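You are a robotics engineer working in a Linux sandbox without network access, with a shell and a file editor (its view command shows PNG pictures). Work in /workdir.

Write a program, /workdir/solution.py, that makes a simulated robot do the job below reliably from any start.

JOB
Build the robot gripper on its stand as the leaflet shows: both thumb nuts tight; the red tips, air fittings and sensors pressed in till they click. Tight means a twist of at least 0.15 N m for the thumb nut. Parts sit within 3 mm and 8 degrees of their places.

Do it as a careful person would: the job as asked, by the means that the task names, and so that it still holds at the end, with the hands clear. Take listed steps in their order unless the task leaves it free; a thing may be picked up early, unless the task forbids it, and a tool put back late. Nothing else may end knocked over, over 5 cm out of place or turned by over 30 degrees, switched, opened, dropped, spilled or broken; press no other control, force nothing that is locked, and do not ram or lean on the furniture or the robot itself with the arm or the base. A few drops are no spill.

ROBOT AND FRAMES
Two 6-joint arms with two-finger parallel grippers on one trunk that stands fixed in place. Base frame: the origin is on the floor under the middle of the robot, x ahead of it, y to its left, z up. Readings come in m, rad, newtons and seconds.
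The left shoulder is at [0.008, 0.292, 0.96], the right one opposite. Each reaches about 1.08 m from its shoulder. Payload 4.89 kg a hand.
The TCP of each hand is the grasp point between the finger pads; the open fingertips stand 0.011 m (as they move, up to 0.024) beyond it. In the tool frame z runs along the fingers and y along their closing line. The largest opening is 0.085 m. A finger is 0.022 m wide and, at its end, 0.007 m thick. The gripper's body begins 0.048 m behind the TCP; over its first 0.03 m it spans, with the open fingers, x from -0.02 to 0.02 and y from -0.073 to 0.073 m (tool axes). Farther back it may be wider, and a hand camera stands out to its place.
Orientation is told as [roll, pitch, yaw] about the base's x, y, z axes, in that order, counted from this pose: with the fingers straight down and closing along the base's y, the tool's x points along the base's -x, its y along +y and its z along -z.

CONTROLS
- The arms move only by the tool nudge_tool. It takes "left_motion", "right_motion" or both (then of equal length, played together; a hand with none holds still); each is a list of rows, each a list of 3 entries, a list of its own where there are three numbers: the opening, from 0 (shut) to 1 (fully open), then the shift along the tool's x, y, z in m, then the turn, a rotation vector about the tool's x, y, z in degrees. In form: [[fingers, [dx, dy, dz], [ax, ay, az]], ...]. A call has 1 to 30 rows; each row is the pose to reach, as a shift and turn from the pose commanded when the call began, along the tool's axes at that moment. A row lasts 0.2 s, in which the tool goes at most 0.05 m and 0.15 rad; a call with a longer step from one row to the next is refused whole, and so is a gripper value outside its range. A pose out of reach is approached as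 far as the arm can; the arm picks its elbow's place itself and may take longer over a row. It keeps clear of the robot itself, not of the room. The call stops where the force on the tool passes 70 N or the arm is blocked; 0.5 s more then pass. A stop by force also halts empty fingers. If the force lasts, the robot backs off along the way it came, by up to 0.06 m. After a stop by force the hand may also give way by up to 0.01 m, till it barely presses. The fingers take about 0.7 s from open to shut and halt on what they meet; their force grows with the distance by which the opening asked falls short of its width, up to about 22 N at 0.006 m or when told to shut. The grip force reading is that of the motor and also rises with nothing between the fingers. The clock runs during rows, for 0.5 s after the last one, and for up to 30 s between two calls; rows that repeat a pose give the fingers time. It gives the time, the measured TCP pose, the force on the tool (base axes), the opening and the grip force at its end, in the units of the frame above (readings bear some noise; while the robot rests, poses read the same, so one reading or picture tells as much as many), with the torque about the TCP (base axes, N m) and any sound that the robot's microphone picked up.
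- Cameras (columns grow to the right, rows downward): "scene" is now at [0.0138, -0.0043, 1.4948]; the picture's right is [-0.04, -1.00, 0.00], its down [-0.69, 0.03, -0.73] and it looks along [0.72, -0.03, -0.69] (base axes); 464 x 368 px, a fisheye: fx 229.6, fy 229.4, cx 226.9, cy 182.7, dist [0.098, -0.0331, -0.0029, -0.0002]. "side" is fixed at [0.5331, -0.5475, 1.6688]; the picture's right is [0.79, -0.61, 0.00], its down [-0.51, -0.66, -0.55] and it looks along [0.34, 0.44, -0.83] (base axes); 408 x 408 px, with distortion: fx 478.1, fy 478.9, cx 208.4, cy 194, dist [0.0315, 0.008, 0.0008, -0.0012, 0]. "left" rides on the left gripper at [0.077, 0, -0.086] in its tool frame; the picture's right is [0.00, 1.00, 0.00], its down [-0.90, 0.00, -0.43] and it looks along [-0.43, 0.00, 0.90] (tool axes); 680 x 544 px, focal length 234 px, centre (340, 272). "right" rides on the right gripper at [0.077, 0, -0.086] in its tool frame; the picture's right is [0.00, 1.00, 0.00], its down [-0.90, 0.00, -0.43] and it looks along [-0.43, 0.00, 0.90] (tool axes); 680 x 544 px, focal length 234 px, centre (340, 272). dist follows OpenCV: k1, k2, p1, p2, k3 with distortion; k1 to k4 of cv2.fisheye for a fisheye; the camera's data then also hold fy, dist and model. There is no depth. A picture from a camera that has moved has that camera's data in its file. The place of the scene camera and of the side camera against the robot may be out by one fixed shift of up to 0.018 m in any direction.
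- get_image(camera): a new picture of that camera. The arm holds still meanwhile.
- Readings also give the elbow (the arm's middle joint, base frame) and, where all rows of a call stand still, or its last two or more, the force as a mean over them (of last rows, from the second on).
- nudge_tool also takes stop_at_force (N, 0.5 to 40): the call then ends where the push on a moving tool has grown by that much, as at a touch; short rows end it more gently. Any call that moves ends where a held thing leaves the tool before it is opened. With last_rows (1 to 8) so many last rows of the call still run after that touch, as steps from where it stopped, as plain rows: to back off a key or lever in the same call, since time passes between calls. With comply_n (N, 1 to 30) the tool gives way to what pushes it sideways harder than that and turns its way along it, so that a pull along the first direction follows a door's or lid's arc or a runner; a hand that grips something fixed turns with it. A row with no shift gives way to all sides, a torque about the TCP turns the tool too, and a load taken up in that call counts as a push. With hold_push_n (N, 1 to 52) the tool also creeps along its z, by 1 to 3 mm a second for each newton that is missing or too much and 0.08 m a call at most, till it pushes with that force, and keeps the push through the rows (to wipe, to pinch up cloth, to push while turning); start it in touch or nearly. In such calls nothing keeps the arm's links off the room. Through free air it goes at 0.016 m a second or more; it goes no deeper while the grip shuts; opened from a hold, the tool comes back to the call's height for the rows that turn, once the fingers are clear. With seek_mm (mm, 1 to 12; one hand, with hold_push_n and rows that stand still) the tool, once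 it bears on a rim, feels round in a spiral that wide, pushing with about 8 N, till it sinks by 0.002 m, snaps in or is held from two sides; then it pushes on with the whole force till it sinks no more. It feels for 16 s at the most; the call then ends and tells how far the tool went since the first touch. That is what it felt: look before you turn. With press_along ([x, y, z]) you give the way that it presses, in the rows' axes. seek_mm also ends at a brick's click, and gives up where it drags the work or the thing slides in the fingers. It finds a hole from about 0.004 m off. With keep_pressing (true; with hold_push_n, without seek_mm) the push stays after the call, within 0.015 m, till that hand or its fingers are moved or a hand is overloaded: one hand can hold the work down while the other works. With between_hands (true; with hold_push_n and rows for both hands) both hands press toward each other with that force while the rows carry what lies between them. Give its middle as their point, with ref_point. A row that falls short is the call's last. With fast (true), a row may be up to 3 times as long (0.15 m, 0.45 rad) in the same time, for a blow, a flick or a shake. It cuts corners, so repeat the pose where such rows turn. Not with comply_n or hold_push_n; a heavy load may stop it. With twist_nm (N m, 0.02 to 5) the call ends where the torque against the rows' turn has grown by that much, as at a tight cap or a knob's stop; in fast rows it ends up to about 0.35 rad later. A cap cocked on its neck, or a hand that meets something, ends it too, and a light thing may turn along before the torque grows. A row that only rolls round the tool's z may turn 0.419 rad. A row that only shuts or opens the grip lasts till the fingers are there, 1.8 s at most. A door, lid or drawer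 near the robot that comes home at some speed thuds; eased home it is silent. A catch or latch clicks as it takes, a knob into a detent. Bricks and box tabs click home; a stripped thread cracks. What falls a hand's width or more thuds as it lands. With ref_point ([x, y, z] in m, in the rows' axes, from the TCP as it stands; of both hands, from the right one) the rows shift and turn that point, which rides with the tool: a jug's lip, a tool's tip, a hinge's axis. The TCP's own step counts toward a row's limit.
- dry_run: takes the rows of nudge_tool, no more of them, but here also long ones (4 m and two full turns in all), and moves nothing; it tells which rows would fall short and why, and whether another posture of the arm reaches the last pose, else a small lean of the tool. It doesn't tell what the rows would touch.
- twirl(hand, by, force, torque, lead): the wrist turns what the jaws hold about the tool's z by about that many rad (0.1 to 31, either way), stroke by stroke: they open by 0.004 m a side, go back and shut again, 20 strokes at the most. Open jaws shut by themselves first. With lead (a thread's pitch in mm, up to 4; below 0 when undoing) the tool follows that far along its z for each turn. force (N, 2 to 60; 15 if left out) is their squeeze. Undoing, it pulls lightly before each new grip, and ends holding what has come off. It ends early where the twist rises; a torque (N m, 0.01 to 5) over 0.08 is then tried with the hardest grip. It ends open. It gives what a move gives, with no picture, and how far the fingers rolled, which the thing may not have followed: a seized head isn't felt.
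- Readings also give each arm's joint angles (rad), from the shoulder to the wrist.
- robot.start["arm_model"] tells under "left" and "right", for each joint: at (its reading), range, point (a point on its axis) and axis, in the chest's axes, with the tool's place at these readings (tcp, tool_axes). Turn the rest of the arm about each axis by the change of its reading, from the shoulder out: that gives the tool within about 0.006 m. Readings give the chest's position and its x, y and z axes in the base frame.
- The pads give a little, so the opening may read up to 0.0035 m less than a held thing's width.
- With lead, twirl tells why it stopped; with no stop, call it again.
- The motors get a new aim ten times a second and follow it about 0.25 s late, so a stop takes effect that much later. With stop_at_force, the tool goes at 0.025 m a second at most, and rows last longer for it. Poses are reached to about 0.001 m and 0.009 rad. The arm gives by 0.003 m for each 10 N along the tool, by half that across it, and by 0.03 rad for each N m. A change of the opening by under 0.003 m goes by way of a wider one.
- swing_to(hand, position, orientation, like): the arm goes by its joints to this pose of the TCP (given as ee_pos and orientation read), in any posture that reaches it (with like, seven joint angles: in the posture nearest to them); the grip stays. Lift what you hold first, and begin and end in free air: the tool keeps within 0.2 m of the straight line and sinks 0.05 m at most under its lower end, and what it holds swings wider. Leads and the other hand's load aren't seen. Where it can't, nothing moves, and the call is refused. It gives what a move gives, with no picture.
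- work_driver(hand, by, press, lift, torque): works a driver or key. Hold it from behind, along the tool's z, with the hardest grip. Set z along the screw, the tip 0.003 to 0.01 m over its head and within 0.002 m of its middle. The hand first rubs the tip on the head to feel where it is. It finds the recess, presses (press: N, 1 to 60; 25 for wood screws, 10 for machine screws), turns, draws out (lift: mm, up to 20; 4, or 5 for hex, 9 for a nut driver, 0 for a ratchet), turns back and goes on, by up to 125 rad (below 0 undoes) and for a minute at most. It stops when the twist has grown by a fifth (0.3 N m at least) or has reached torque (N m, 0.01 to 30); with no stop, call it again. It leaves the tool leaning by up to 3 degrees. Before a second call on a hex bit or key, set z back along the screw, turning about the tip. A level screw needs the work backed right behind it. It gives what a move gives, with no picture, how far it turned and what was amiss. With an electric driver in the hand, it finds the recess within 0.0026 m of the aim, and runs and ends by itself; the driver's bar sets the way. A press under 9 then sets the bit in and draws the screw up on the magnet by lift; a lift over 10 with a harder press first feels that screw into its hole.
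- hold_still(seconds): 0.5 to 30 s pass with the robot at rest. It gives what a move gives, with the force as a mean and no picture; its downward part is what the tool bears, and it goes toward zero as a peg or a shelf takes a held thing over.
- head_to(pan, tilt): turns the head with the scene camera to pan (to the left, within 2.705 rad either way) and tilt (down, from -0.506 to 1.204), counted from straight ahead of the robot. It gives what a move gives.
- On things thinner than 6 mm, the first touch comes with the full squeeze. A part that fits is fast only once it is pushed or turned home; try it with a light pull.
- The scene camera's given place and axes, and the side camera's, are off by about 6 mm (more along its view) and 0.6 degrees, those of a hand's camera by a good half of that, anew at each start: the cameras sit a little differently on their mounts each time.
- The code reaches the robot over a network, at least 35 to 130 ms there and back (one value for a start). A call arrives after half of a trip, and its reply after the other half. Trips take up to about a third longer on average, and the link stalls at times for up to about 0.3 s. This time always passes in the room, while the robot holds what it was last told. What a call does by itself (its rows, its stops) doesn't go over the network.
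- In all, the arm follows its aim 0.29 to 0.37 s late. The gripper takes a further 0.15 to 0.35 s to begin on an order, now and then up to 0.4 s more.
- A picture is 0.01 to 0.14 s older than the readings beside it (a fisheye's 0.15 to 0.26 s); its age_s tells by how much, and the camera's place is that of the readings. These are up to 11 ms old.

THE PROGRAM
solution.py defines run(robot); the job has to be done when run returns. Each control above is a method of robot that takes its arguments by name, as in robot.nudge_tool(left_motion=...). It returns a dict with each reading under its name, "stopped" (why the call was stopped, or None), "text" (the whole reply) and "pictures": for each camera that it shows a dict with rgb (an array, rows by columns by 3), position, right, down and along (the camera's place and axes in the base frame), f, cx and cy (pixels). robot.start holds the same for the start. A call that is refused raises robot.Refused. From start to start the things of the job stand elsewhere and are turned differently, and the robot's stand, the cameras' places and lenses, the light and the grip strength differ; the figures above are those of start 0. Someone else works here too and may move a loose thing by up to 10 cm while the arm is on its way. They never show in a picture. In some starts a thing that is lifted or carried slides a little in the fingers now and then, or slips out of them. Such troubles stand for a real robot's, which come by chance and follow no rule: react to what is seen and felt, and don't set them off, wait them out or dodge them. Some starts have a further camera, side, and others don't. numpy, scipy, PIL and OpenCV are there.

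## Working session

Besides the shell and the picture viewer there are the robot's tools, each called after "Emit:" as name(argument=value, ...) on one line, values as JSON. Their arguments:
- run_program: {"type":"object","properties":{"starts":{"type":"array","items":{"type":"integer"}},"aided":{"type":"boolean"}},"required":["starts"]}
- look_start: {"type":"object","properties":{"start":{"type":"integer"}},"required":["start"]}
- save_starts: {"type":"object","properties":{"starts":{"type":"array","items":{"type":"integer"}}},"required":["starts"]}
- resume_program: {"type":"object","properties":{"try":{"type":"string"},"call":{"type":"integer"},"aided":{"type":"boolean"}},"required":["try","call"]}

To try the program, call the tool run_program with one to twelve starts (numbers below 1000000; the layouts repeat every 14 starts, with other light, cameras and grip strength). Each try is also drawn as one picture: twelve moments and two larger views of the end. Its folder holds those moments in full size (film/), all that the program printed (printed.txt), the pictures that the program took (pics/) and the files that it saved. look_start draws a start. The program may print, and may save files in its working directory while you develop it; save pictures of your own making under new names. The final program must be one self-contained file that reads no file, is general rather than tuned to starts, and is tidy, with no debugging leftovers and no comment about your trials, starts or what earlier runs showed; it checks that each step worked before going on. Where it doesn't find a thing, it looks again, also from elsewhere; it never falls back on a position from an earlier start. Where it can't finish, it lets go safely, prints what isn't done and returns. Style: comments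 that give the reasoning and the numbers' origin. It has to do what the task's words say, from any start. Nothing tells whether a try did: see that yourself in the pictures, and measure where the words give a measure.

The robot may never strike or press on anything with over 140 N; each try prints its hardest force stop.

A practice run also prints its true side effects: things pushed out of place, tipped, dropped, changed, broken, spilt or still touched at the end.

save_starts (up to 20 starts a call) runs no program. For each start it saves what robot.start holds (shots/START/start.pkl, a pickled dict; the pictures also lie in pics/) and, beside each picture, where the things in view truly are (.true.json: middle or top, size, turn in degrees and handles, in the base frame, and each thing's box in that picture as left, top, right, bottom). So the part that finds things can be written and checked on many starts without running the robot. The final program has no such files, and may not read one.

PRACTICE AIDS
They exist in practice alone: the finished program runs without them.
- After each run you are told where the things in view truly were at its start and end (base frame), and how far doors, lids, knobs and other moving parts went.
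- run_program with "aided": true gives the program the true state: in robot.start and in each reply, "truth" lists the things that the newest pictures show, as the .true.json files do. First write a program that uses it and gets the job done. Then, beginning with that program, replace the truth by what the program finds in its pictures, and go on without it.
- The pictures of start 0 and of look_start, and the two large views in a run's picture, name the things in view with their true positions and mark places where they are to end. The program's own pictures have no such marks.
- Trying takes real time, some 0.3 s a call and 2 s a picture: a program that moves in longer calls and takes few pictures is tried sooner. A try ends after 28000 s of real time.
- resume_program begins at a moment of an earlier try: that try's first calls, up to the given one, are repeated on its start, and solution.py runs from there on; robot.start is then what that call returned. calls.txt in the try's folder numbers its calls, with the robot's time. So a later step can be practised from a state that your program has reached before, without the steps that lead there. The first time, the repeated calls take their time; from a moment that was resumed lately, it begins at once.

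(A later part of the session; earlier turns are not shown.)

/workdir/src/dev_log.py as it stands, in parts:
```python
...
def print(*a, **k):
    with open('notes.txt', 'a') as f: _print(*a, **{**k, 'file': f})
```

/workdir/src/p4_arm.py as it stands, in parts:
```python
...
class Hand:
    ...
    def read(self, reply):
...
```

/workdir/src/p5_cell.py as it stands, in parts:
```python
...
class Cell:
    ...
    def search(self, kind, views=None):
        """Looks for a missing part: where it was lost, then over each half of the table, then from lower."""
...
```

```bash
cd /workdir; grep -n "== " runs/026_start62/notes.txt | cut -c1-80 | tr '\n' ';' | cut -c1-3000; echo; n=$(grep -n "== red tip" runs/026_start62/notes.txt | head -1 | cut -d: -f1); sed -n "$((n-28)),$((n+120))p" runs/026_start62/notes.txt | cut -c1-190
```

```text
1:[0] == dowel left True 0.69 (0.0, -0.05, 0.0) 17.52;9:[0] == dowel right True 0.87 (0.0, -0.05, 4.0) 17.31;17:[0] == adapter plate left True 0.21 (0.0, -0.05, 0.0) 2.13;25:[0] == housing left True 0.22 (0.0, -0.05, 0.0) 6.34;33:[0] == housing left True 0.23 (0.0, -0.05, 0.0) 6.34;42:[0] == pinion left True 0.59 (0.0, 0.0, 0.0) 13.3;50:[0] == rack left True 0.81 (0.0, -0.13, 0.0) 14.02;58:[0] == rack left True 0.84 (0.0, -0.13, 0.0, 1.0) 14.02;66:[0] == rack left False 1.48 (1.0, -0.65, 0.0) 11.84;71:[0] == rack left True 0.2 (0.0, 0.0, -4.0, 1.0) 16.8;79:[0] == cover plate left True 0.27 (0.0, -0.05, 0.0) 1.23;87:[0] == collar right True 0.26 (0.0, 0.0, 0.0) 1.6;96:[0] == collar left True 0.25 (0.0, 0.0, 0.0) 1.6;103:[0] == collar left True 0.25 (0.0, 0.0, 0.0) 1.6;111:[0] == thumb nut left False 0.75 (0.0, 0.26, 0.0) 7.2;116:[0] == thumb nut right True 0.14 (0.0, 0.0, 0.0) 8.6;130:[0] == thumb nut left True 0.13 (0.0, 0.0, 0.0) 8.6;144:[0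] == finger right True 0.31 (0.0, 0.05, 0.0) 26.84;153:[0] == finger right True 0.68 (1.0, -0.13, 0.0) 30.22;162:[0] == red tip right True 0.31 (0.0, -0.05, 0.0) 3.13;172:[0] == red tip right True 0.88 (1.0, -0.26, 0.0) 3.15;180:[0] == red tip right False 0.86 (0.0, 1.31, 0.0) -0.06;186:[0] == red tip right True 0.87 (1.0, -0.26, 0.0) 3.15;194:[0] == red tip left True 0.84 (1.0, -0.13, 0.0) 3.02;220:[0] == red tip right False 1.61 (1.0, 0.79, 0.0) 2.17;226:[0] == red tip left True 0.51 (1.0, -0.13, 0.0) 3.02;254:[0] == red tip left True 0.6 (1.0, 0.13, 0.0) 3.02;282:[0] == red tip left True 0.63 (1.0, -0.13, 0.0) 11.35;310:[0] == red tip left True 0.73 (1.0, 0.13, 0.0) 11.35;338:[0] == red tip left True 0.78 (1.0, -0.13, -7.5) 3.31;366:[0] == red tip left True 0.87 (1.0, 0.13, 7.5) 3.31;394:[0] == red tip left True 0.99 (0.0, -0.26, 0.0) 3.15;422:[0] == red tip left True 0.99 (1.0, -0.13, -7.5) 11.64;450:[0] == red tip right True 1.08 (1.0, -0.26, 0.0) 11.26;478:[0] == red tip left True 1.15 (0.0, 0.26, 0.0) 3.15;506:[0] == red tip right True 1.21 (1.0, -0.26, 7.5) 3.23;534:[0] == red tip left True 1.22 (1.0, -0.26, 7.5) 5.94;544:[0] == air fitting right True 0.13 (0.0, 0.0, 4.0) 22.4;552:[0] == air fitting right True 1.31 (0.0, 0.26, 7.5) 25.12;560:[0] == sensor right True 0.31 (0.0, 0.0, -7.5) 29.9;568:[0] == sensor right True 1.32 (0.0, -0.26, 0.0) 35.41;

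[0] near [-0.1  0.8 15.3  0.2 -0.1 -0.2]
[0] enter False [-0.2 -0.1  8.4  0.2 -0.2 -0.2] [ 4.1 -0.8 -0.2]
[0] push 8 False  [ 0.3 -0.   6.   0.1 -0.3 -0.2] [ 2.7 -0.3  6.5] 
[0] twirl 0.07  31.7 fingers rolled: 18.326 | strokes: 7
[0] twirl 0.07  31.7 fingers rolled: 18.326 | strokes: 7
[0] twirl 0.07 the twist at the wrist rose to the torque asked for 31.7 fingers rolled: 0.681 | strokes: 2
[0] twirl 0.21 the twist at the wrist rose to the torque asked for 31.7 fingers rolled: 0.157 | strokes: 2
[0] twirl 0.17 the twist at the wrist rose to the torque asked for 32.0 fingers rolled: 0.0 | strokes: 2
[0] after 80 0.88 [0.26 0.28 0.39] [-0.03  0.06  0.  ]
[0] press -0.47 [-1.6  0.7 12.2] 
[0] == finger right True 0.31 (0.0, 0.05, 0.0) 26.84
[0] hover 81 0.67 [-0.17 -0.17  0.  ] 0.25
[0] shut 15.9 [-0.9 -1.   0. ] [ 0.3  0.   0.2 -0.1  0.3 -0.1] [-0.1 -0.7  0.3] 33.1
[0] hold 82 0.67 [-0.05 -0.33  0.13] -0.0 15.9
[0] base 0.59 [-0.14 -0.12 -0.03] [ 0.06 -0.   -0.02] [ 0.  -0.4  0.   0.  -0.3 -0. ]
[0] near [-0.5 -0.3 16.4  0.2  0.1  0.1]
[0] enter False [-0.1  0.6  9.1  0.2  0.1  0.1] [ 0.8 -0.5 -0.4]
[0] push 8 False  [ 0.5  0.3  0.3  0.2 -0.2  0.2] [-1.  -1.2  8.2] 
[0] after 83 0.78 [ 0.33 -0.07  0.15] [2.34 0.22 0.24]
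[0] == finger right True 0.68 (1.0, -0.13, 0.0) 30.22
[0] hover 84 0.71 [ 0.15 -0.33  0.  ] 0.74
[0] shut 9.8 [-0.6  0.6 -0.3] [-0.5  0.5 -0.3  0.1 -0.1 -0. ] [ 1.1 -0.1  0.1] 39.1
[0] hold 85 0.59 [-0.3   0.02  0.97] 0.0 9.8
[0] base 0.63 [ 0.3   0.09 -0.06] [-0.06 -0.    0.01] [-0.4  0.9 -0.  -0.1 -0.1 -0.5]
[0] near [-0.3 -0.5 16.6 -0.2  0.   0.1]
[0] enter False [ 0.3 -0.3  9.9 -0.3  0.1  0. ] [-0.2 -0.5 -0.7]
[0] push 8 False  [ 0.3  0.   0.1 -0.1  0.1  0.1] [ 0.  -0.1  6.4] 
[0] after 86 0.71 [0.47 0.77 0.62] [3.57 0.55 0.52]
[0] == red tip right True 0.31 (0.0, -0.05, 0.0) 3.13
[0] hover 87 0.87 [ 0.16 -0.16  0.  ] 2.01
[0] shut 23.1 [-0.1  0.3  0.6] [ 0.   0.3  0.4  0.1 -0.   0. ] [0.4 0.  0.1] 35.3
[0] hold 88 0.81 [ 0.08 -0.13  0.21] -0.0 23.1
[0] base 0.67 [1.17 0.25 0.39] [-0.24 -3.86 -1.12] [ 0.  -1.   0.5 -3.6 -2.2 -1. ]
[0] near [-1.2  0.8 18.7 -0.1  0.  -0.1]
[0] enter True [ 0.2  0.7 15.2 -0.1  0.   0. ] [ 0.6  0.  -0.2]
[0] push 8 True  [ 1.2 -1.3 14.9  0.2  0.1  0.1] [-1.5  1.1  8.1] the right tool went since the first touch: [0.0007, -0.0023, 0.0]
[0] push 10 True stopped in row 9: it sank a [ 0.2 -1.7 -0.5  1.4 -1.   0.4] [-1.3 -0.7  1.4] the right tool went since the first touch: [-0.0012, -0.0009, -0.0154] | heard: snap
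[0] after 89 0.82 [-0.83  0.4  -0.11] [ 0.31 -2.28  0.06]
[0] == red tip right True 0.88 (1.0, -0.26, 0.0) 3.15
[0] hover 90 0.92 [0.24 0.19 0.  ] 1.53
[0] shut 17.1 [-0.5 -0.2  0.2] [-0.4 -0.3 -0.8 -0.2  0.  -0.2] [-0.3  0.5 -0.5] 32.7
[0] TROUBLE the red tip slipped out of the fingers [847.5 -23.4 937.6]
Trying again: the red tip slipped out of the fingers
[0] recover state 1000 view 91
[0] found [('red tip', array([954., -66., 748.]), array([1., 0., 0.]), np.float64(0.71))]
[0] recovered state 1000 view 97 cpu 281.53
[0] == red tip right False 0.86 (0.0, 1.31, 0.0) -0.06
[0] hover 97 0.82 [ 0.97 -0.24  0.  ] 0.73
[0] shut 23.1 [-1.9  1.1 -0.4] [-0.9  0.1 -0.4  0.2  0.2  0.2] [ 0.1 -0.7  0.6] 34.7
[0] hold 98 0.79 [ 0.24 -0.87 -1.17] -0.0 23.1
[0] set [ 0.3 -0.4  0.5 -0.   0.1 -0.2]
[0] relook [('red tip', array([ 822., -174.,  750.]), array([0., 0., 1.]), 0.78)]
[0] == red tip right True 0.87 (1.0, -0.26, 0.0) 3.15
[0] hover 105 0.93 [ 0.09 -0.15  0.  ] 1.21
[0] shut 17.1 [ 0.6  0.7 -0.7] [ 0.4 -0.4 -0.6 -0.1  0.  -0.1] [-0.3  0.   0.9] 33.5
[0] TROUBLE the red tip slipped out of the fingers [833.8 -84.7 939. ]
Trying again: the red tip slipped out of the fingers
[0] recover state 1000 view 106
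[0] found [('red tip', array([ 805., -154.,  750.]), array([0., 0., 1.]), np.float64(0.63))]
[0] recovered state 1000 view 112 cpu 312.71
[0] == red tip left True 0.84 (1.0, -0.13, 0.0) 3.02
[0] hover 112 0.85 [0.62 0.06 0.  ] 0.9
[0] shut 17.0 [ 0.3  1.1 -0.6] [ 0.2  0.  -0.7 -0.1  0.   0.1] [-0.1  0.7  0. ] 35.3
[0] hold 113 0.76 [0.06 0.13 1.36] -0.0 17.0
[0] base 0.79 [0.48 0.1  0.32] [ 0.46 -0.61 -0.28] [-1.   0.4  0.9  0.1  4.   0.2]
[0] near [ 1.5  0.3 18.9 -0.1  0.2  0.2]
[0] enter True [ 1.  -0.7 15.7 -0.1  0.2  0.2] [ 0.8 -0.5  1.5]
[0] push 8 True  [ 1.4 -3.2 15.8  0.1 -0.1 -0.2] [0.5 0.9 7.6] the left tool went since the first touch: [0.0005, -0.0024, 0.0003]
[0] push 10 True  [-0.1 -4.5 15.6  0.3 -0.2 -0.8] [0.9 1.1 6.2] the left tool went since the first touch: [-0.0014, -0.0015, -0.0002]
[0] hold 114 0.74 [0.08 0.12 1.33] -0.0 17.0
[0] base 0.75 [-2.27  0.34  0.46] [ 0.29 -0.63  1.36] [-1.2 -2.3  1.1  0.2  3.8  1.9]
[0] near [ 1.9 -0.4 18.6  0.2 -0.   0.2]
[0] enter True [ 1.8 -0.1 15.2  0.1 -0.3  0.2] [0.2 0.  0.9]
[0] push 8 True  [ 4.4  0.1 15.3 -0.2  0.  -1. ] [-0.3  2.   6.5] the left tool went since the first touch: [0.0027, 0.0, 0.0003]
[0] push 10 True  [ 2.9 -0.5 15.  -0.  -0.4  0.1] [ 1.1 -0.9  8.4] the left tool went since the first touch: [-0.0017, 0.0, -0.0003]
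[0] hold 115 0.74 [0.06 0.13 1.36] -0.0 16.8
[0] base 0.75 [-2.29  0.31 -0.03] [ 0.11 -0.51  0.79] [-1.2 -2.4  0.6  0.   3.6  1.3]
[0] near [ 1.4  0.2 19.6  0.3  0.2  0.2]
[0] enter True [ 1.2 -0.6 16.   0.1 -0.1  0.2] [-0.5 -0.2  0.4]
[0] push 8 True  [ 1.8 -2.8 16.   0.3 -0.4 -0.5] [0.2 1.5 5.8] the left tool went since the first touch: [0.0005, -0.0025, 0.0004]
[0] push 10 True  [ 0.7 -2.4 15.7  0.  -0.1 -1. ] [ 1.6 -1.7  7.4] the left tool went since the first touch: [-0.0012, 0.0008, -0.0003]
[0] TROUBLE the red tip would not go into its place [855.7  28.  922.5]
Trying again: the red tip would not go into its place
[0] recover state 1000 view 116
[0] found [('red tip', array([ 789., -147.,  751.]), array([0., 1., 0.]), np.float64(0.74))]
[0] recovered state 1000 view 122 cpu 334.16
[0] == red tip right False 1.61 (1.0, 0.79, 0.0) 2.17
[0] hover 122 0.89 [ 0.77 -0.57  0.  ] 1.0
[0] shut 17.0 [-1.3  0.4 -0.3] [-0.   0.3 -0.7 -0.1  0.1 -0. ] [ 0.1 -0.1 -0.6] 33.6
[0] hold 123 0.67 [ 0.24 -0.49 -0.67] -0.0 17.0
[0] set [-0.8 -0.3  0.7 -0.1  0.2  0. ]
[0] relook [('red tip', array([ 778., -149.,  750.]), array([0., 0., 1.]), 0.74)]
[0] == red tip left True 0.51 (1.0, -0.13, 0.0) 3.02
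[0] hover 130 0.86 [ 0.28 -0.2   0.  ] 2.02
[0] shut 16.8 [-0.8 -1.7 -0.3] [ 0.2 -0.6  0.4 -0.1  0.2  0. ] [-1.2  1.  -0.3] 33.7
[0] hold 131 0.82 [-0.01  0.13  0.48] -0.0 16.8
[0] base 0.43 [-0.67  0.19  0.29] [ 1.38  4.47 -1.33] [-0.9 -0.1  0.6 -0.5  3.5  0.5]
[0] near [ 1.2  0.3 18.4  0.3  0.1 -0.2]
[0] enter True [ 0.4 -0.1 15.9  0.2 -0.1 -0.1] [-0.6 -0.4  1.3]
[0] push 8 True  [ 2.9 -1.3 15.4 -0.3 -0.  -0.9] [-0.1  2.3  7.9] the left tool went since the first touch: [0.002, -0.0003, 0.0]
[0] push 10 True  [ 5.1 -1.6 15.7 -0.  -0.2 -0.8] [-0.6  1.3  7.8] the left tool went since the first touch: [0.0022, -0.0003, 0.0001]
[0] hold 132 0.81 [-0.02  0.1   0.48] -0.0 16.8
[0] base 0.42 [-0.23  0.5  -0.29] [ 1.82  3.7  -0.77] [-0.9 -0.1  0.6 -0.5  3.5  0.5]
[0] near [ 1.1  0.6 19.5 -0.  -0.2  0.2]
[0] enter True [ 1.6  0.7 15.8 -0.  -0.2  0.2] [0.3 0.5 1.2]
[0] push 8 True  [ 3.3 -0.1 15.7 -0.1 -0.1 -0.9] [0.3 1.  7.7] the left tool went since the first touch: [0.0018, -0.0009, 0.0001]
[0] push 10 True  [ 3.3  1.5 15.8 -0.2 -0.3  1.9] [-0.1 -2.   9. ] the left tool went since the first touch: [-0.0002, 0.0018, 0.0]
[0] hold 133 0.81 [-0.03  0.13  0.49] -0.0 16.8
[0] base 0.44 [-2.3   0.5  -0.75] [ 1.24  5.16 -0.1 ] [-0.9 -0.1  0.6 -0.5  3.5  0.5]
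[0] near [ 1.2  1.  18.6 -0.1 -0.1  0.7]
[0] enter True [ 0.9  1.1 15.8 -0.1 -0.2  0.7] [-0.1  0.   0.9]
[0] push 8 True  [ 2.8  2.4 15.5  0.   0.1  0.7] [-0.9 -0.9  9.3] the left tool went since the first touch: [0.002, 0.001, 0.0]
[0] push 10 True  [ 2.9  4.8 15.6  0.1 -0.   2.3] [-0.8 -1.6  7.6] the left tool went since the first touch: [0.0, 0.0024, 0.0002]
[0] TROUBLE the red tip would not go into its place [857.4  31.6 921.6]
Trying again: the red tip would not go into its place
[0] recover state 1000 view 134
[0] hold 134 0.82 [0.06 0.06 0.45] -0.0 16.8
[0] set [ 0.9 -0.6  0.   0.2 -0.3  0.7]
[0] relook [('red tip', array([ 780., -149.,  750.]), array([0., 0., 1.]), 0.77)]
[0] recovered state 1000 view 141 cpu 375.29
[0] == red tip left True 0.6 (1.0, 0.13, 0.0) 3.02
[0] hover 141 0.86 [-0.13  0.11  0.  ] 1.32
[0] shut 17.1 [-0.8  1.2 -0.2] [-0.4  0.4 -0.   0.3 -0.1  0.4] [ 0.4  0.4 -0.8] 38.9
[0] hold 142 0.81 [ 0.07 -0.09  0.28] -0.0 16.8
[0] base 0.52 [-1.2   0.18  1.13] [ 0.62  2.24 -1.64] [-1.  -1.3  1.7 -2.8  4.1 -1. ]
[0] near [ 0.9  1.5 18.7  0.   0.   0.2]
[0] enter False [ 1.1  0.9 14.  -0.1 -0.2  0.2] [0.4 0.1 2.8]
[0] push 8 False  [ 1.7  1.  13.7 -0.2 -0.2  0.1] [1.2 0.2 8.3] 
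[0] push 10 True  [ 2.3 -1.4 13.9 -0.1 -0.4 -0.6] [0.7 1.4 7.3] the left tool went since the first touch: [0.0003, -0.0024, 0.0003]
[0] hold 143 0.83 [ 0.06 -0.07  0.48] -0.0 16.8
[0] base 0.51 [-0.08  0.35  0.6 ] [0.98 0.96 0.07] [-1.2 -0.1  1.2 -1.5  4.5  0.6]
[0] near [ 1.1  0.5 19.   0.   0.  -0. ]
[0] enter True [ 2.   0.4 14.8 -0.1 -0.2 -0. ] [-0.4 -0.1  1.1]
[0] push 8 True  [ 3.9  0.4 14.3 -0.  -0.4 -0.7] [-1.1  1.8  8.7] the left tool went since the first touch: [0.0023, -0.0002, 0.0]
[0] push 10 True  [ 5.9  1.4 14.9 -0.1 -0.1  0.9] [-2.6 -1.5  8.6] the left tool went since the first touch: [0.0022, 0.0011, 0.0002]
[0] hold 144 0.83 [ 0.08 -0.07  0.31] -0.0 16.8
[0] base 0.55 [0.24 0.66 0.76] [1.41 0.56 1.08] [-1.5  0.2  1.4 -1.   4.9  1.6]
[0] near [ 2.2  0.3 18.7  0.1  0.1  0.4]
[0] enter False [ 0.7  0.1 14.6 -0.  -0.1  0.4] [ 0.3 -0.2  3.9]
[0] push 8 False  [ 0.8  0.  14.3 -0.1 -0.3  0.4] [ 1.3 -0.3  7.5] 
[0] push 10 True  [ 3.2 -0.1 14.3 -0.2 -0.4 -0.9] [-0.4  2.   8.7] the left tool went since the first touch: [0.0022, -0.0002, 0.0001]
[0] TROUBLE the red tip would not go into its place [856.   30.8 922.9]
Trying again: the red tip would not go into its place
[0] recover state 1000 view 145
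[0] hold 145 0.82 [-0.13  0.02  0.76] 0.0 16.8
[0] set [ 1.4  0.6 -0.7  0.1 -0.2  0.1]
[0] relook [('red tip', array([ 781., -149.,  750.]), array([0., 0., 1.]), 0.74)]
[0] recovered state 1000 view 152 cpu 401.83
[0] == red tip left True 0.63 (1.0, -0.13, 0.0) 11.35
```

View /workdir/runs/026_start62/film.png

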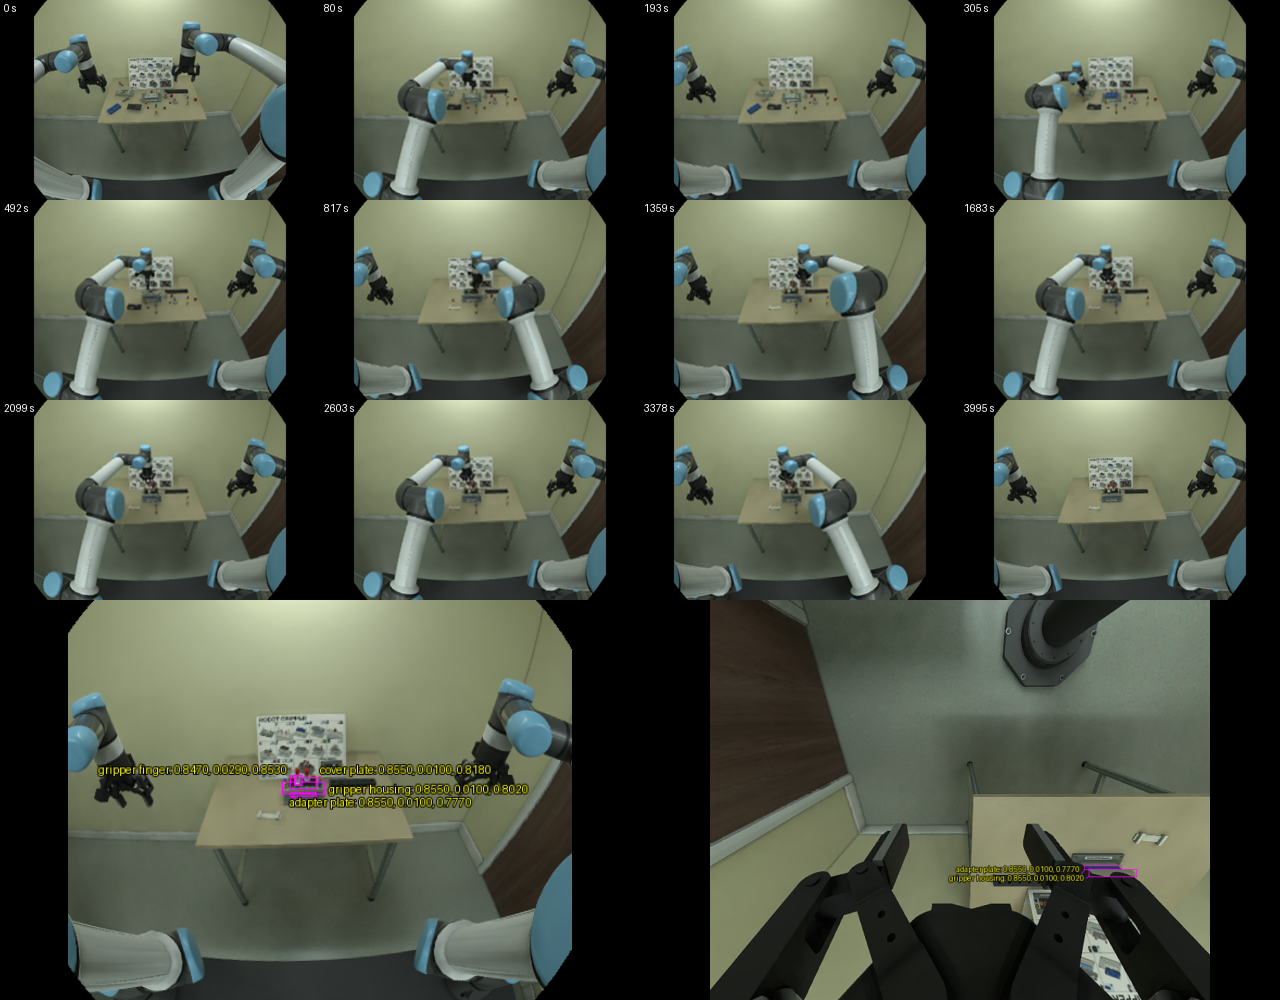

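```bash
cd /workdir; sed -n "282,545p" runs/026_start62/notes.txt | grep "==\|base\|push 10\|push 20\|push 30\|after" | cut -c1-150 | sed 's/the \(left\|right\) tool went since the first touch//' | tail -64
```

```text
[0] base 0.45 [-0.21  0.07 -0.74] [ 0.48  1.61 -2.56] [-0.9 -0.1  0.6 -0.5  3.5  0.5]
[0] push 10 True  [ 4.5  1.  15.5 -0.1 -0.2  1. ] [-1.9 -1.3  9.1] : [0.0021, 0.0008, -0.0001]
[0] base 0.45 [-0.32  0.18 -0.54] [ 0.6   1.82 -1.83] [-0.9 -0.1  0.6 -0.5  3.5  0.5]
[0] push 10 True  [ 4.4  0.6 15.4 -0.1 -0.   1.2] [-1.6 -1.7  9.4] : [0.002, 0.0012, -0.0002]
[0] == red tip left True 0.73 (1.0, 0.13, 0.0) 11.35
[0] base 0.52 [-1.16  0.44  0.97] [ 1.16  2.39 -1.49] [-1.3 -1.2  1.6 -3.   4.7 -0.9]
[0] push 10 True  [ 3.  -0.1 14.6 -0.3 -0.2 -0.9] [-0.6  2.2  8.3] : [0.0018, -0.0007, 0.0001]
[0] base 0.47 [-0.92  0.16  0.77] [ 0.6   3.12 -0.31] [-1.  -1.   1.4 -3.7  4.1  0.3]
[0] push 10 True  [ 2.1 -0.9 14.5 -0.  -0.3 -1. ] [1.3 1.7 6.5] : [-0.0016, -0.0012, 0.0]
[0] base 0.5 [-0.02  0.12  0.43] [0.54 1.3  0.44] [-1.  -0.1  1.  -1.8  4.1  1. ]
[0] push 10 True  [ 5.7  1.1 14.8 -0.2  0.   0.7] [-2.5 -0.9  9.1] : [0.0019, 0.0007, 0.0001]
[0] == red tip left True 0.78 (1.0, -0.13, -7.5) 3.31
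[0] base 0.47 [ 0.37  0.4  -0.64] [ 0.82  0.77 -0.87] [-1.3  0.3 -0.  -1.3  4.3 -0.3]
[0] push 10 True  [ 5.4  0.5 16.1 -0.2 -0.   1.2] [-0.8 -1.2  9.4] : [0.0018, 0.0012, 0.0001]
[0] base 0.47 [-0.08  0.33 -0.27] [ 0.8  1.8 -0.7] [-1.2 -0.2  0.3 -2.3  4.3 -0.1]
[0] push 10 True  [ 3.1 -0.8 15.6 -0.1  0.1  3. ] [ 0.6 -0.7  6.6] : [-0.0002, 0.0015, -0.0005]
[0] base 0.48 [-0.8   0.19 -0.25] [ 0.37  3.23 -0.23] [-1.1 -0.9  0.3 -3.8  3.9  0.4]
[0] push 10 True  [ 2.8 -4.9 15.6 -0.1 -0.2 -1.9] [0.  2.9 8.3] : [0.0006, -0.003, -0.0001]
[0] == red tip left True 0.87 (1.0, 0.13, 7.5) 3.31
[0] base 0.53 [-0.14 -0.48  1.34] [-1.16 -0.45  0.28] [-0.3 -0.2  1.9 -0.1  2.4  0.8]
[0] push 10 True  [ 0.8 -2.  14.2 -0.2 -0.2 -1.1] [-0.8  0.4  9.6] : [0.0001, -0.0022, 0.0002]
[0] base 0.56 [-0.48 -0.27  0.44] [-0.17  0.59 -0.73] [-0.6 -0.5  1.  -1.1  3.3 -0.2]
[0] push 10 True  [ 4.  -0.8 15.  -0.1 -0.2 -1.1] [-1.3  0.3  8.5] : [0.0024, -0.001, 0.0002]
[0] base 0.54 [-1.19 -0.32  0.79] [-0.59  1.46 -0.48] [-0.5 -1.2  1.4 -2.   2.9  0.1]
[0] push 10 True  [ 0.4 -4.4 14.6 -0.  -0.4 -0.8] [-0.5  2.4  7.2] : [0.0, -0.0023, 0.0]
[0] == red tip left True 0.99 (0.0, -0.26, 0.0) 3.15
[0] base 0.62 [ 0.21 -0.06 -0.47] [-0.26  0.83 -1.29] [-0.9  0.1  0.1 -1.4  3.3 -0.7]
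[0] push 10 True  [ 2.8 -2.4 16.3 -0.3 -0.1 -1.2] [-1.2  2.4  7.2] : [0.0022, -0.0006, -0.0003]
[0] base 0.63 [-0.45 -0.09  1.37] [-0.67 -0.11 -0.54] [-0.7 -0.5  1.9 -0.4  2.8 -0. ]
[0] push 10 True  [ 3.5 -0.8 14.6 -0.2 -0.3 -0.7] [-0.4  0.1  9.5] : [0.0017, -0.0009, 0.0001]
[0] base 0.61 [ 0.54  0.17 -0.91] [-0.27  0.78 -1.01] [-1.1  0.5 -0.3 -1.3  3.2 -0.5]
[0] push 10 True  [ 4.  -3.1 16.7 -0.2 -0.1 -0.4] [-0.7  0.6  7.9] : [0.0016, -0.0011, -0.0002]
[0] == red tip left True 0.99 (1.0, -0.13, -7.5) 11.64
[0] base 0.47 [ 0.23  0.29 -0.21] [ 0.74  1.1  -0.73] [-1.2  0.2  0.4 -1.6  4.3 -0.2]
[0] push 10 True  [ 4.2  2.2 15.7 -0.1  0.2  0.7] [-0.5 -0.9  8.4] : [0.0019, 0.0007, -0.0001]
[0] base 0.47 [ 0.07  0.38 -0.52] [ 0.77  1.51 -0.76] [-1.3 -0.   0.1 -2.1  4.3 -0.2]
[0] push 10 True  [ 4.2  3.1 15.8 -0.1  0.1  1.7] [-0.9 -0.8  9.3] : [0.0001, 0.0024, 0.0002]
[0] base 0.49 [-0.33  0.4  -0.09] [ 0.69  1.22 -0.58] [-1.3 -0.4  0.5 -1.8  4.2 -0. ]
[0] push 10 True  [ 4.3  0.7 15.3 -0.1 -0.   1.8] [-1.3 -2.1  8.2] : [0.0015, 0.0008, -0.0001]
[0] == red tip right True 1.08 (1.0, -0.26, 0.0) 11.26
[0] base 0.47 [ 0.76  0.37 -0.82] [ 1.01  0.51 -0.77] [-1.3  0.7 -0.2 -1.   4.5 -0.2]
[0] push 10 True  [ 4.7  0.7 16.8 -0.  -0.1  0.6] [-1.1  0.1  7.1] : [0.0016, 0.0005, 0.0001]
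[0] base 0.47 [ 0.73  0.04 -0.77] [ 0.4   0.51 -1.17] [-1.   0.7 -0.2 -1.1  3.9 -0.6]
[0] push 10 True  [ 3.1  2.  16.8 -0.4 -0.2  1.2] [-0.6 -2.7  9.4] : [0.0001, 0.0025, 0.0001]
[0] base 0.46 [ 0.4   0.18 -0.35] [ 0.98  2.61 -0.27] [-1.1  0.3  0.2 -3.1  4.5  0.3]
[0] push 10 True  [ 6.1  2.3 15.6  0.1 -0.3  1.2] [-1.9 -1.2  8.7] : [0.002, 0.0005, -0.0003]
[0] == red tip left True 1.15 (0.0, 0.26, 0.0) 3.15
[0] base 0.63 [-2.12  0.17  0.8 ] [-0.02  1.7  -0.51] [-1.  -2.2  1.4 -2.2  3.5  0.1]
[0] push 10 True  [ 1.1 -2.6 14.2 -0.4 -0.3 -0.8] [0.2 1.9 7.3] : [0.0001, -0.003, 0.0004]
[0] base 0.6 [-1.88 -0.14  0.43] [-0.1   2.06 -0.91] [-0.7 -1.9  1.  -2.6  3.4 -0.3]
[0] push 10 True  [ 2.4 -0.3 14.1 -0.3 -0.3 -0.7] [-1.2  1.2  8.5] : [0.002, -0.0007, 0.0002]
[0] base 0.64 [-2.14  0.21  0.7 ] [ 0.23  1.85 -0.45] [-1.  -2.2  1.3 -2.4  3.7  0.1]
[0] push 10 True  [ 2.1 -3.1 14.3 -0.1 -0.2 -0.9] [0.4 1.3 8.4] : [0.0002, -0.003, 0.0005]
[0] == red tip right True 1.21 (1.0, -0.26, 7.5) 3.23
[0] base 0.45 [ 0.3   0.31 -0.4 ] [1.32 3.64 0.08] [-0.9 -0.1  0.6 -0.5  3.5  0.5]
[0] push 10 True  [ 2.8  1.3 15.6 -0.1 -0.3  0.4] [-1.8 -2.1  8.8] : [0.0001, 0.0017, 0.0]
[0] base 0.45 [ 0.03  0.29 -0.52] [ 1.19  3.67 -0.55] [-0.9 -0.1  0.6 -0.5  3.5  0.5]
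[0] push 10 True  [ 2.1  1.3 15.7  0.2 -0.3  0.3] [-0.2 -1.9  8.2] : [-0.0004, 0.0019, 0.0]
[0] base 0.45 [ 0.82 -0.13 -0.54] [ 0.35  0.96 -0.22] [-0.9 -0.1  0.6 -0.5  3.5  0.5]
[0] push 10 True  [ 1.5 -1.4 15.2 -0.1 -0.5 -1.4] [ 1.9 -0.7  8.2] : [-0.0016, 0.0007, -0.0005]
[0] == red tip left True 1.22 (1.0, -0.26, 7.5) 5.94
[0] base 0.72 [-3.93  0.35  0.82] [ 0.08 -0.21  1.17] [-1.2 -4.   1.5 -0.3  3.6  1.7]
[0] after 253 0.91 [0.08 0.76 0.1 ] [ 0.3  -0.48 -0.56]
[0] == air fitting right True 0.13 (0.0, 0.0, 4.0) 22.4
```

```bash
cd /workdir; grep -n "^FINGER\|^TIP\|^RACK" -A9 src/p1_parts.py | head -70; grep -n "def refit" -A22 src/p*.py; grep -n "def leaflet_steps" -B30 -A36 src/p7_job.py
```

```text
174:RACK = Kind("rack", 2, Shape().box(-31.7, 31.7, -5.8, 6.5, 0, 11, METAL).box(11, 27.3, -5.8, 6.5, 11, 32.6, METAL), 1,
175-            block(19.1, 0.3, 16.3, 13, 12, 33), 14,
176-            faces(13, 1, 11, 50, 90, (0, 0.3)) + faces(64, 1, 11, 11, 0) + ends(34, 12, 19.1) + ends(11.5, 12, -5))
177-COVER = Kind("cover plate", 1, cover_shape(), 2, faces(56, 1, 7, 16), 1.2, faces(56, 1, 7, 60) + ends(8, 20, 0, 16))
178-COLLAR = Kind("collar", 2, turned_shape((15.8, 8.4, DARK), bore=6.6), 0,
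179-              faces(16, 1, 8), 1.5, ends(9, 11), reversible=True)
180-NUT = Kind("thumb nut", 2, turned_shape((16, 4.6, YELLOW), (21.4, 17.1, YELLOW), bore=5.8), 0,
181-           faces(21.2, 6, 17), 8.5, ends(18, 12))
182:FINGER = Kind("finger", 2,
183-              Shape().box(-12, 12, -17, 16.7, 0, 17.5, METAL).box(-4.9, 4.9, -17, -0.8, 17.5, 58.6, METAL), 1,
184-              block(0, -8.8, 10, 16.4, 24, 52), 24, block(0, 0, 24, 34, 1, 17)[:2] + ends(60, 9, 0, -8.8))
185:TIP = Kind("red tip", 2, Shape().box(-8.2, 8.2, -11.2, 11.2, 0, 20.3, RED).loop(rect(-5.2, 5.2, -8.4, 8.4), 0), 2,
186-           block(0, 0, 17, 23, 3, 20), 3, ends(22, 14))
187-SENSOR = Kind("sensor", 2, turned_shape((11, 3.5, YELLOW), (11.3, 18, METAL), (16, 22, METAL), (12.4, 35.3, METAL),
188-                                        (13.2, 46.3, YELLOW)), 0,
189-              faces(14, 27, 47), 27, faces(11.5, 1, 18) + ends(48, 8))
190-FITTING = Kind("air fitting", 2, turned_shape((7.1, 12.5, YELLOW), (13.2, 21.7, METAL), (13, 32.8, DARK),
191-                                              (13.8, 36.9, BLUE), bore=4.9), 0, faces(13.8, 22, 37), 22, ends(38, 6))
192-KINDS = [DOWEL, ADAPTER, HOUSING, PINION, RACK, COVER, COLLAR, NUT, FINGER, TIP, SENSOR, FITTING]
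193-STRIP = Kind("strip", 1, strip_shape(), 2, [], 0)
194-STRIP.rests = STRIP.rests[:1]
src/p3_find.py:31:    def refit(self, views, cover, shifts, turns, reaches=(6, 4, 3, 2, 2)):
src/p3_find.py-32-        """Fits its whole pose, which may be out by these shifts (mm) and turns (degrees) in its own axes."""
src/p3_find.py-33-        start = self.pose
src/p3_find.py-34-        x, self.match = fit(self.kind.shape, lambda x: start @ twist(x), np.zeros(6),
src/p3_find.py-35-                            np.r_[np.multiply(shifts, MM), np.multiply(turns, DEG)], views, reaches, cover)
src/p3_find.py-36-        self.dbg = (self.match, x[:3] / MM, x[3:] / DEG)
src/p3_find.py-37-        if self.match > 0.45:
src/p3_find.py-38-            self.pose = start @ twist(x)
src/p3_find.py-39-        return self.match > 0.45
src/p3_find.py-40-
src/p3_find.py-41-    def overlaps(self, solids):
src/p3_find.py-42-        """Whether a good share of it would lie inside these solids."""
src/p3_find.py-43-        flesh = self.kind.shape.skin[::3] - MM * self.kind.shape.facing[::3]
src/p3_find.py-44-        return len(solids) and (depth_in(solids, apply(self.pose, flesh)).min(1) < 0).mean() > 0.06
src/p3_find.py-45-
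src/p3_find.py-46-
src/p3_find.py-47-def occupancy(views, points, blind):
src/p3_find.py-48-    """For a grid of points, how surely something stands at each: it must look unlike the table
src/p3_find.py-49-    from all sides, and two pictures must show it. Also the mean paints seen there."""
src/p3_find.py-50-    total, logs, paints, count = 1e-6, 0, 0, 0
src/p3_find.py-51-    for view in views:
src/p3_find.py-52-        uv, coarse = view.project(points), points[::4, ::4]
src/p3_find.py-53-        behind = hidden(blind, coarse.reshape(-1, 3), view.eye()).reshape(coarse.shape[:2])
1-# ---------------------------------------------------------------- the job
2-
3-class Step:
4-    """One part of the leaflet. place is its pose on the stand, or on the part of the step onto;
5-    rise how far over that it first meets a pin or a rim (mm); steepest how far the tool may lean."""
6-
7-    def __init__(self, kind, x, y, z, yaw, rise, onto=None, steepest=35):
8-        self.kind, self.place, self.onto = kind, flat(x * MM, y * MM, z * MM, yaw * DEG), onto
9-        self.ideal = onto.ideal @ self.place if onto else self.place
10-        self.rise, self.steepest = rise * MM, steepest * DEG
11-        self.clicks = kind in (TIP, SENSOR, FITTING)
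12-        self.thing = None       # the part, once it is mounted
13-        self.pressed = 0        # how often it was found in its place after a mishap
14-
15-    def goal(self, stand):
16-        return self.onto.thing.pose @ self.place if self.onto and self.onto.thing else stand @ self.ideal
17-
18-
19:def leaflet_steps():
20-    """The leaflet's steps 2 to 12 in their order (step 1 is the bare stand). Heights add up from the
21-    block's top, 30 mm over the table; the studs end at 103.5 mm."""
22-    sides = (1, -1)
23-    racks = [Step(RACK, 0, 15.05 * a, 62, 90 - 90 * a, 12) for a in sides]
24-    fingers = [Step(FINGER, 19.1, -6.4, 20.5, 0, 13.5, rack) for rack in racks]
25-    return [*(Step(DOWEL, 22 * a, 0, 14, 0, 16) for a in sides),
26-            Step(ADAPTER, 0, 0, 30, 0, 73.5), Step(HOUSING, 0, 0, 44, 0, 59.5),
27-            Step(PINION, 0, 0, 62, 0, 18), *racks, Step(COVER, 0, 0, 74, 0, 29.5),
28-            *(Step(COLLAR, 47 * a, 0, 82, 0, 21.5) for a in sides),
29-            *(Step(NUT, 47 * a, 0, 91, 0, 12.5, steepest=4) for a in sides), *fingers,
30-            *(Step(TIP, 0, -8.8, 44, 0, 16, finger) for finger in fingers),
31-            *(Step(FITTING, 74.7 * a, -13.9 * a, 48, 0, 14) for a in sides),
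32-            *(Step(SENSOR, 74.7 * a, 13.9 * a, 44, 0, 18) for a in sides)]
33-
34-
```

```bash
cd /workdir; cat > t68.py <<'E'
import re,glob,numpy as np
np.set_printoptions(suppress=True,precision=1,linewidth=170)
def nums(s): return np.array([float(x) for x in re.findall(r'-?\d+\.?\d*(?:e-?\d+)?',s)])
import collections
for name in ('red tip','finger'):
    cnt=collections.Counter(); rows=[]
    for f in sorted(glob.glob('runs/0[12]*_start*/notes.txt')):
        if int(f[5:8])<15: continue
        txt=open(f).read()
        for blk in re.split(r'\n\[\d+\] == ',txt)[1:]:
            if not re.match(name+r' \w+ True',blk): continue
            head=blk.split('\n')[0]
            tries=re.split(r'\n\[\d+\] base ',blk)[1:]
            if not tries: continue
            out=[]
            for t in tries:
                ent=re.search(r'enter (\w+) (\[.*?\])',t); pushes=re.findall(r'push (\d+) (\w+) .*?(\[[^a-z]*?\])',t)
                if not ent or not pushes: out.append('?'); continue
                z=[nums(p[2])[2] for p in pushes]
                k='direct' if ent[1]=='False' and z[0]<11 else 'seek1' if z[0]<11 else 'seek2' if len(z)>1 and z[1]<11 else 'FAIL'
                out.append(k)
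            if not('026_start62' in f and out[0]=='FAIL' and any('026_start62' in r[0] for r in rows)): cnt[(head.split('(')[1][:3],out[0])]+=1
            if out[0] in('FAIL',): rows.append((f[5:-10],head[8:],out,[t.split('\n')[0] for t in tries]))
    print(name,sorted(cnt.items()))
    for r in rows:
        print(r[:3])
        if '62' not in r[0]:
            for x in r[3]: print('      ',x)
E
python3 t68.py | cut -c1-200
```

```text
red tip [(('0.0', 'FAIL'), 3), (('0.0', 'direct'), 51), (('0.0', 'seek1'), 5), (('0.0', 'seek2'), 3), (('1.0', 'FAIL'), 2), (('1.0', 'direct'), 14), (('1.0', 'seek1'), 1)]
('020_start19', 'left True 0.22 (0.0, 0.0, 0.0) 3.0', ['FAIL', 'FAIL', 'FAIL'])
       0.78 [0.6  0.23 0.75] [ 0.85 -0.81  0.93] [ 0.5 -0.7  1.3 -1.3 -3.1  1.4]
       0.76 [-0.14  0.04 -0.11] [0.05 0.14 0.09] [ 0.5 -0.6  1.2 -1.1 -3.2  1.5]
       0.79 [-0.74 -0.12 -0.98] [-0.35  1.52 -0.36] [ 0.5  0.1  0.2  0.4 -2.8  1.2]
('020_start19', 'left True 0.32 (0.0, 0.0, 0.0) 3.0', ['FAIL', 'FAIL', 'FAIL'])
       0.79 [ 0.01 -0.07 -0.58] [-0.04 -0.13 -0.04] [ 0.4  0.1 -0.4  0.3 -2.8  1.1]
       0.79 [-0.37 -0.05 -1.11] [-0.06  0.15 -0.14] [ 0.4  0.5 -1.5  0.4 -2.7  1. ]
       0.75 [-0.49  0.   -1.04] [-0.19  0.77 -0.23] [ 0.5  1.  -2.5  1.2 -2.5  0.8]
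('023_start44', 'left True 0.56 (1.0, -0.05, 0.0) 3.13', ['FAIL', 'FAIL', 'FAIL'])
       0.79 [-0.21 -0.47  0.51] [-1.17  0.5   0.14] [-0.4  0.9  1.3  0.  -0.9  0. ]
       0.74 [-0.71 -0.55  0.18] [-1.38  0.5  -0.19] [-0.5  1.4  0.9  0.  -0.7 -0.3]
       0.76 [-0.97 -0.37  0.24] [-1.23  0.41 -0.17] [-0.3  1.6  1.  -0.1 -0.8 -0.3]
('023_start45', 'left True 0.28 (0.0, 0.0, 0.0) 3.0', ['FAIL', 'direct'])
       0.81 [-0.57 -0.01  0.65] [ 0.22  2.24 -0.25] [ 0.6  1.1  0.7  2.  -3.   0.9]
       0.75 [-1.64  0.13  0.94] [ 0.18  2.47 -0.48] [ 0.7  2.2  1.   2.2 -3.   0.6]
('026_start62', 'left True 0.84 (1.0, -0.13, 0.0) 3.02', ['FAIL', 'FAIL', 'FAIL'])
('026_start62', 'left True 0.51 (1.0, -0.13, 0.0) 3.02', ['FAIL', 'FAIL', 'FAIL'])
('026_start62', 'left True 0.6 (1.0, 0.13, 0.0) 3.02', ['FAIL', 'FAIL', 'FAIL'])
('026_start62', 'left True 0.63 (1.0, -0.13, 0.0) 11.35', ['FAIL', 'FAIL', 'FAIL'])
('026_start62', 'left True 0.73 (1.0, 0.13, 0.0) 11.35', ['FAIL', 'FAIL', 'FAIL'])
('026_start62', 'left True 0.78 (1.0, -0.13, -7.5) 3.31', ['FAIL', 'FAIL', 'FAIL'])
('026_start62', 'left True 0.87 (1.0, 0.13, 7.5) 3.31', ['FAIL', 'FAIL', 'FAIL'])
('026_start62', 'left True 0.99 (0.0, -0.26, 0.0) 3.15', ['FAIL', 'FAIL', 'FAIL'])
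('026_start62', 'left True 0.99 (1.0, -0.13, -7.5) 11.64', ['FAIL', 'FAIL', 'FAIL'])
('026_start62', 'right True 1.08 (1.0, -0.26, 0.0) 11.26', ['FAIL', 'FAIL', 'FAIL'])
('026_start62', 'left True 1.15 (0.0, 0.26, 0.0) 3.15', ['FAIL', 'FAIL', 'FAIL'])
('026_start62', 'right True 1.21 (1.0, -0.26, 7.5) 3.23', ['FAIL', 'FAIL', 'FAIL'])
finger [(('0.0', '?'), 1), (('0.0', 'FAIL'), 1), (('0.0', 'direct'), 55), (('0.0', 'seek1'), 8), (('1.0', 'FAIL'), 1), (('1.0', 'direct'), 13), (('1.0', 'seek1'), 1)]
('020_start21', 'eft True 0.0 (0.0, 0.0, 0.0) 24.6', ['FAIL', 'FAIL', 'direct'])
       0.49 [ 0.76 -0.15  0.04] [ 0.06  0.02 -0.07] [-0.1 -0.   0.1  0.1  0.1 -0.1]
       0.5 [-4.12 -0.02 -0.04] [ 0.02 -0.04 -0.  ] [-3.  -2.9  0.   0.1  0.1 -0.1]
       0.7 [ 1.93 -0.03 -0.  ] [ 0.02  0.02 -0.03] [-1.6 -1.6  0.   0.1  0.1 -0.1]
('021_start40', 'ight True 1.02 (1.0, -0.26, 0.0) 29.65', ['FAIL', 'FAIL', 'FAIL'])
       0.53 [ 4.23  0.1  -0.04] [-0.06  0.06  0.03] [-0.2  3.9  0.1 -0.1 -0.  -0.1]
       0.61 [-3.08 -0.06  0.04] [ 0.05 -0.02  0.02] [-0.  -3.4  0.2  0.   0.1 -0.1]
       0.12 [ 0.35  0.2  -0.11] [-0.12  0.04  0.06] [-0.1 -0.3  0.2 -0.   0.  -0.1]
```

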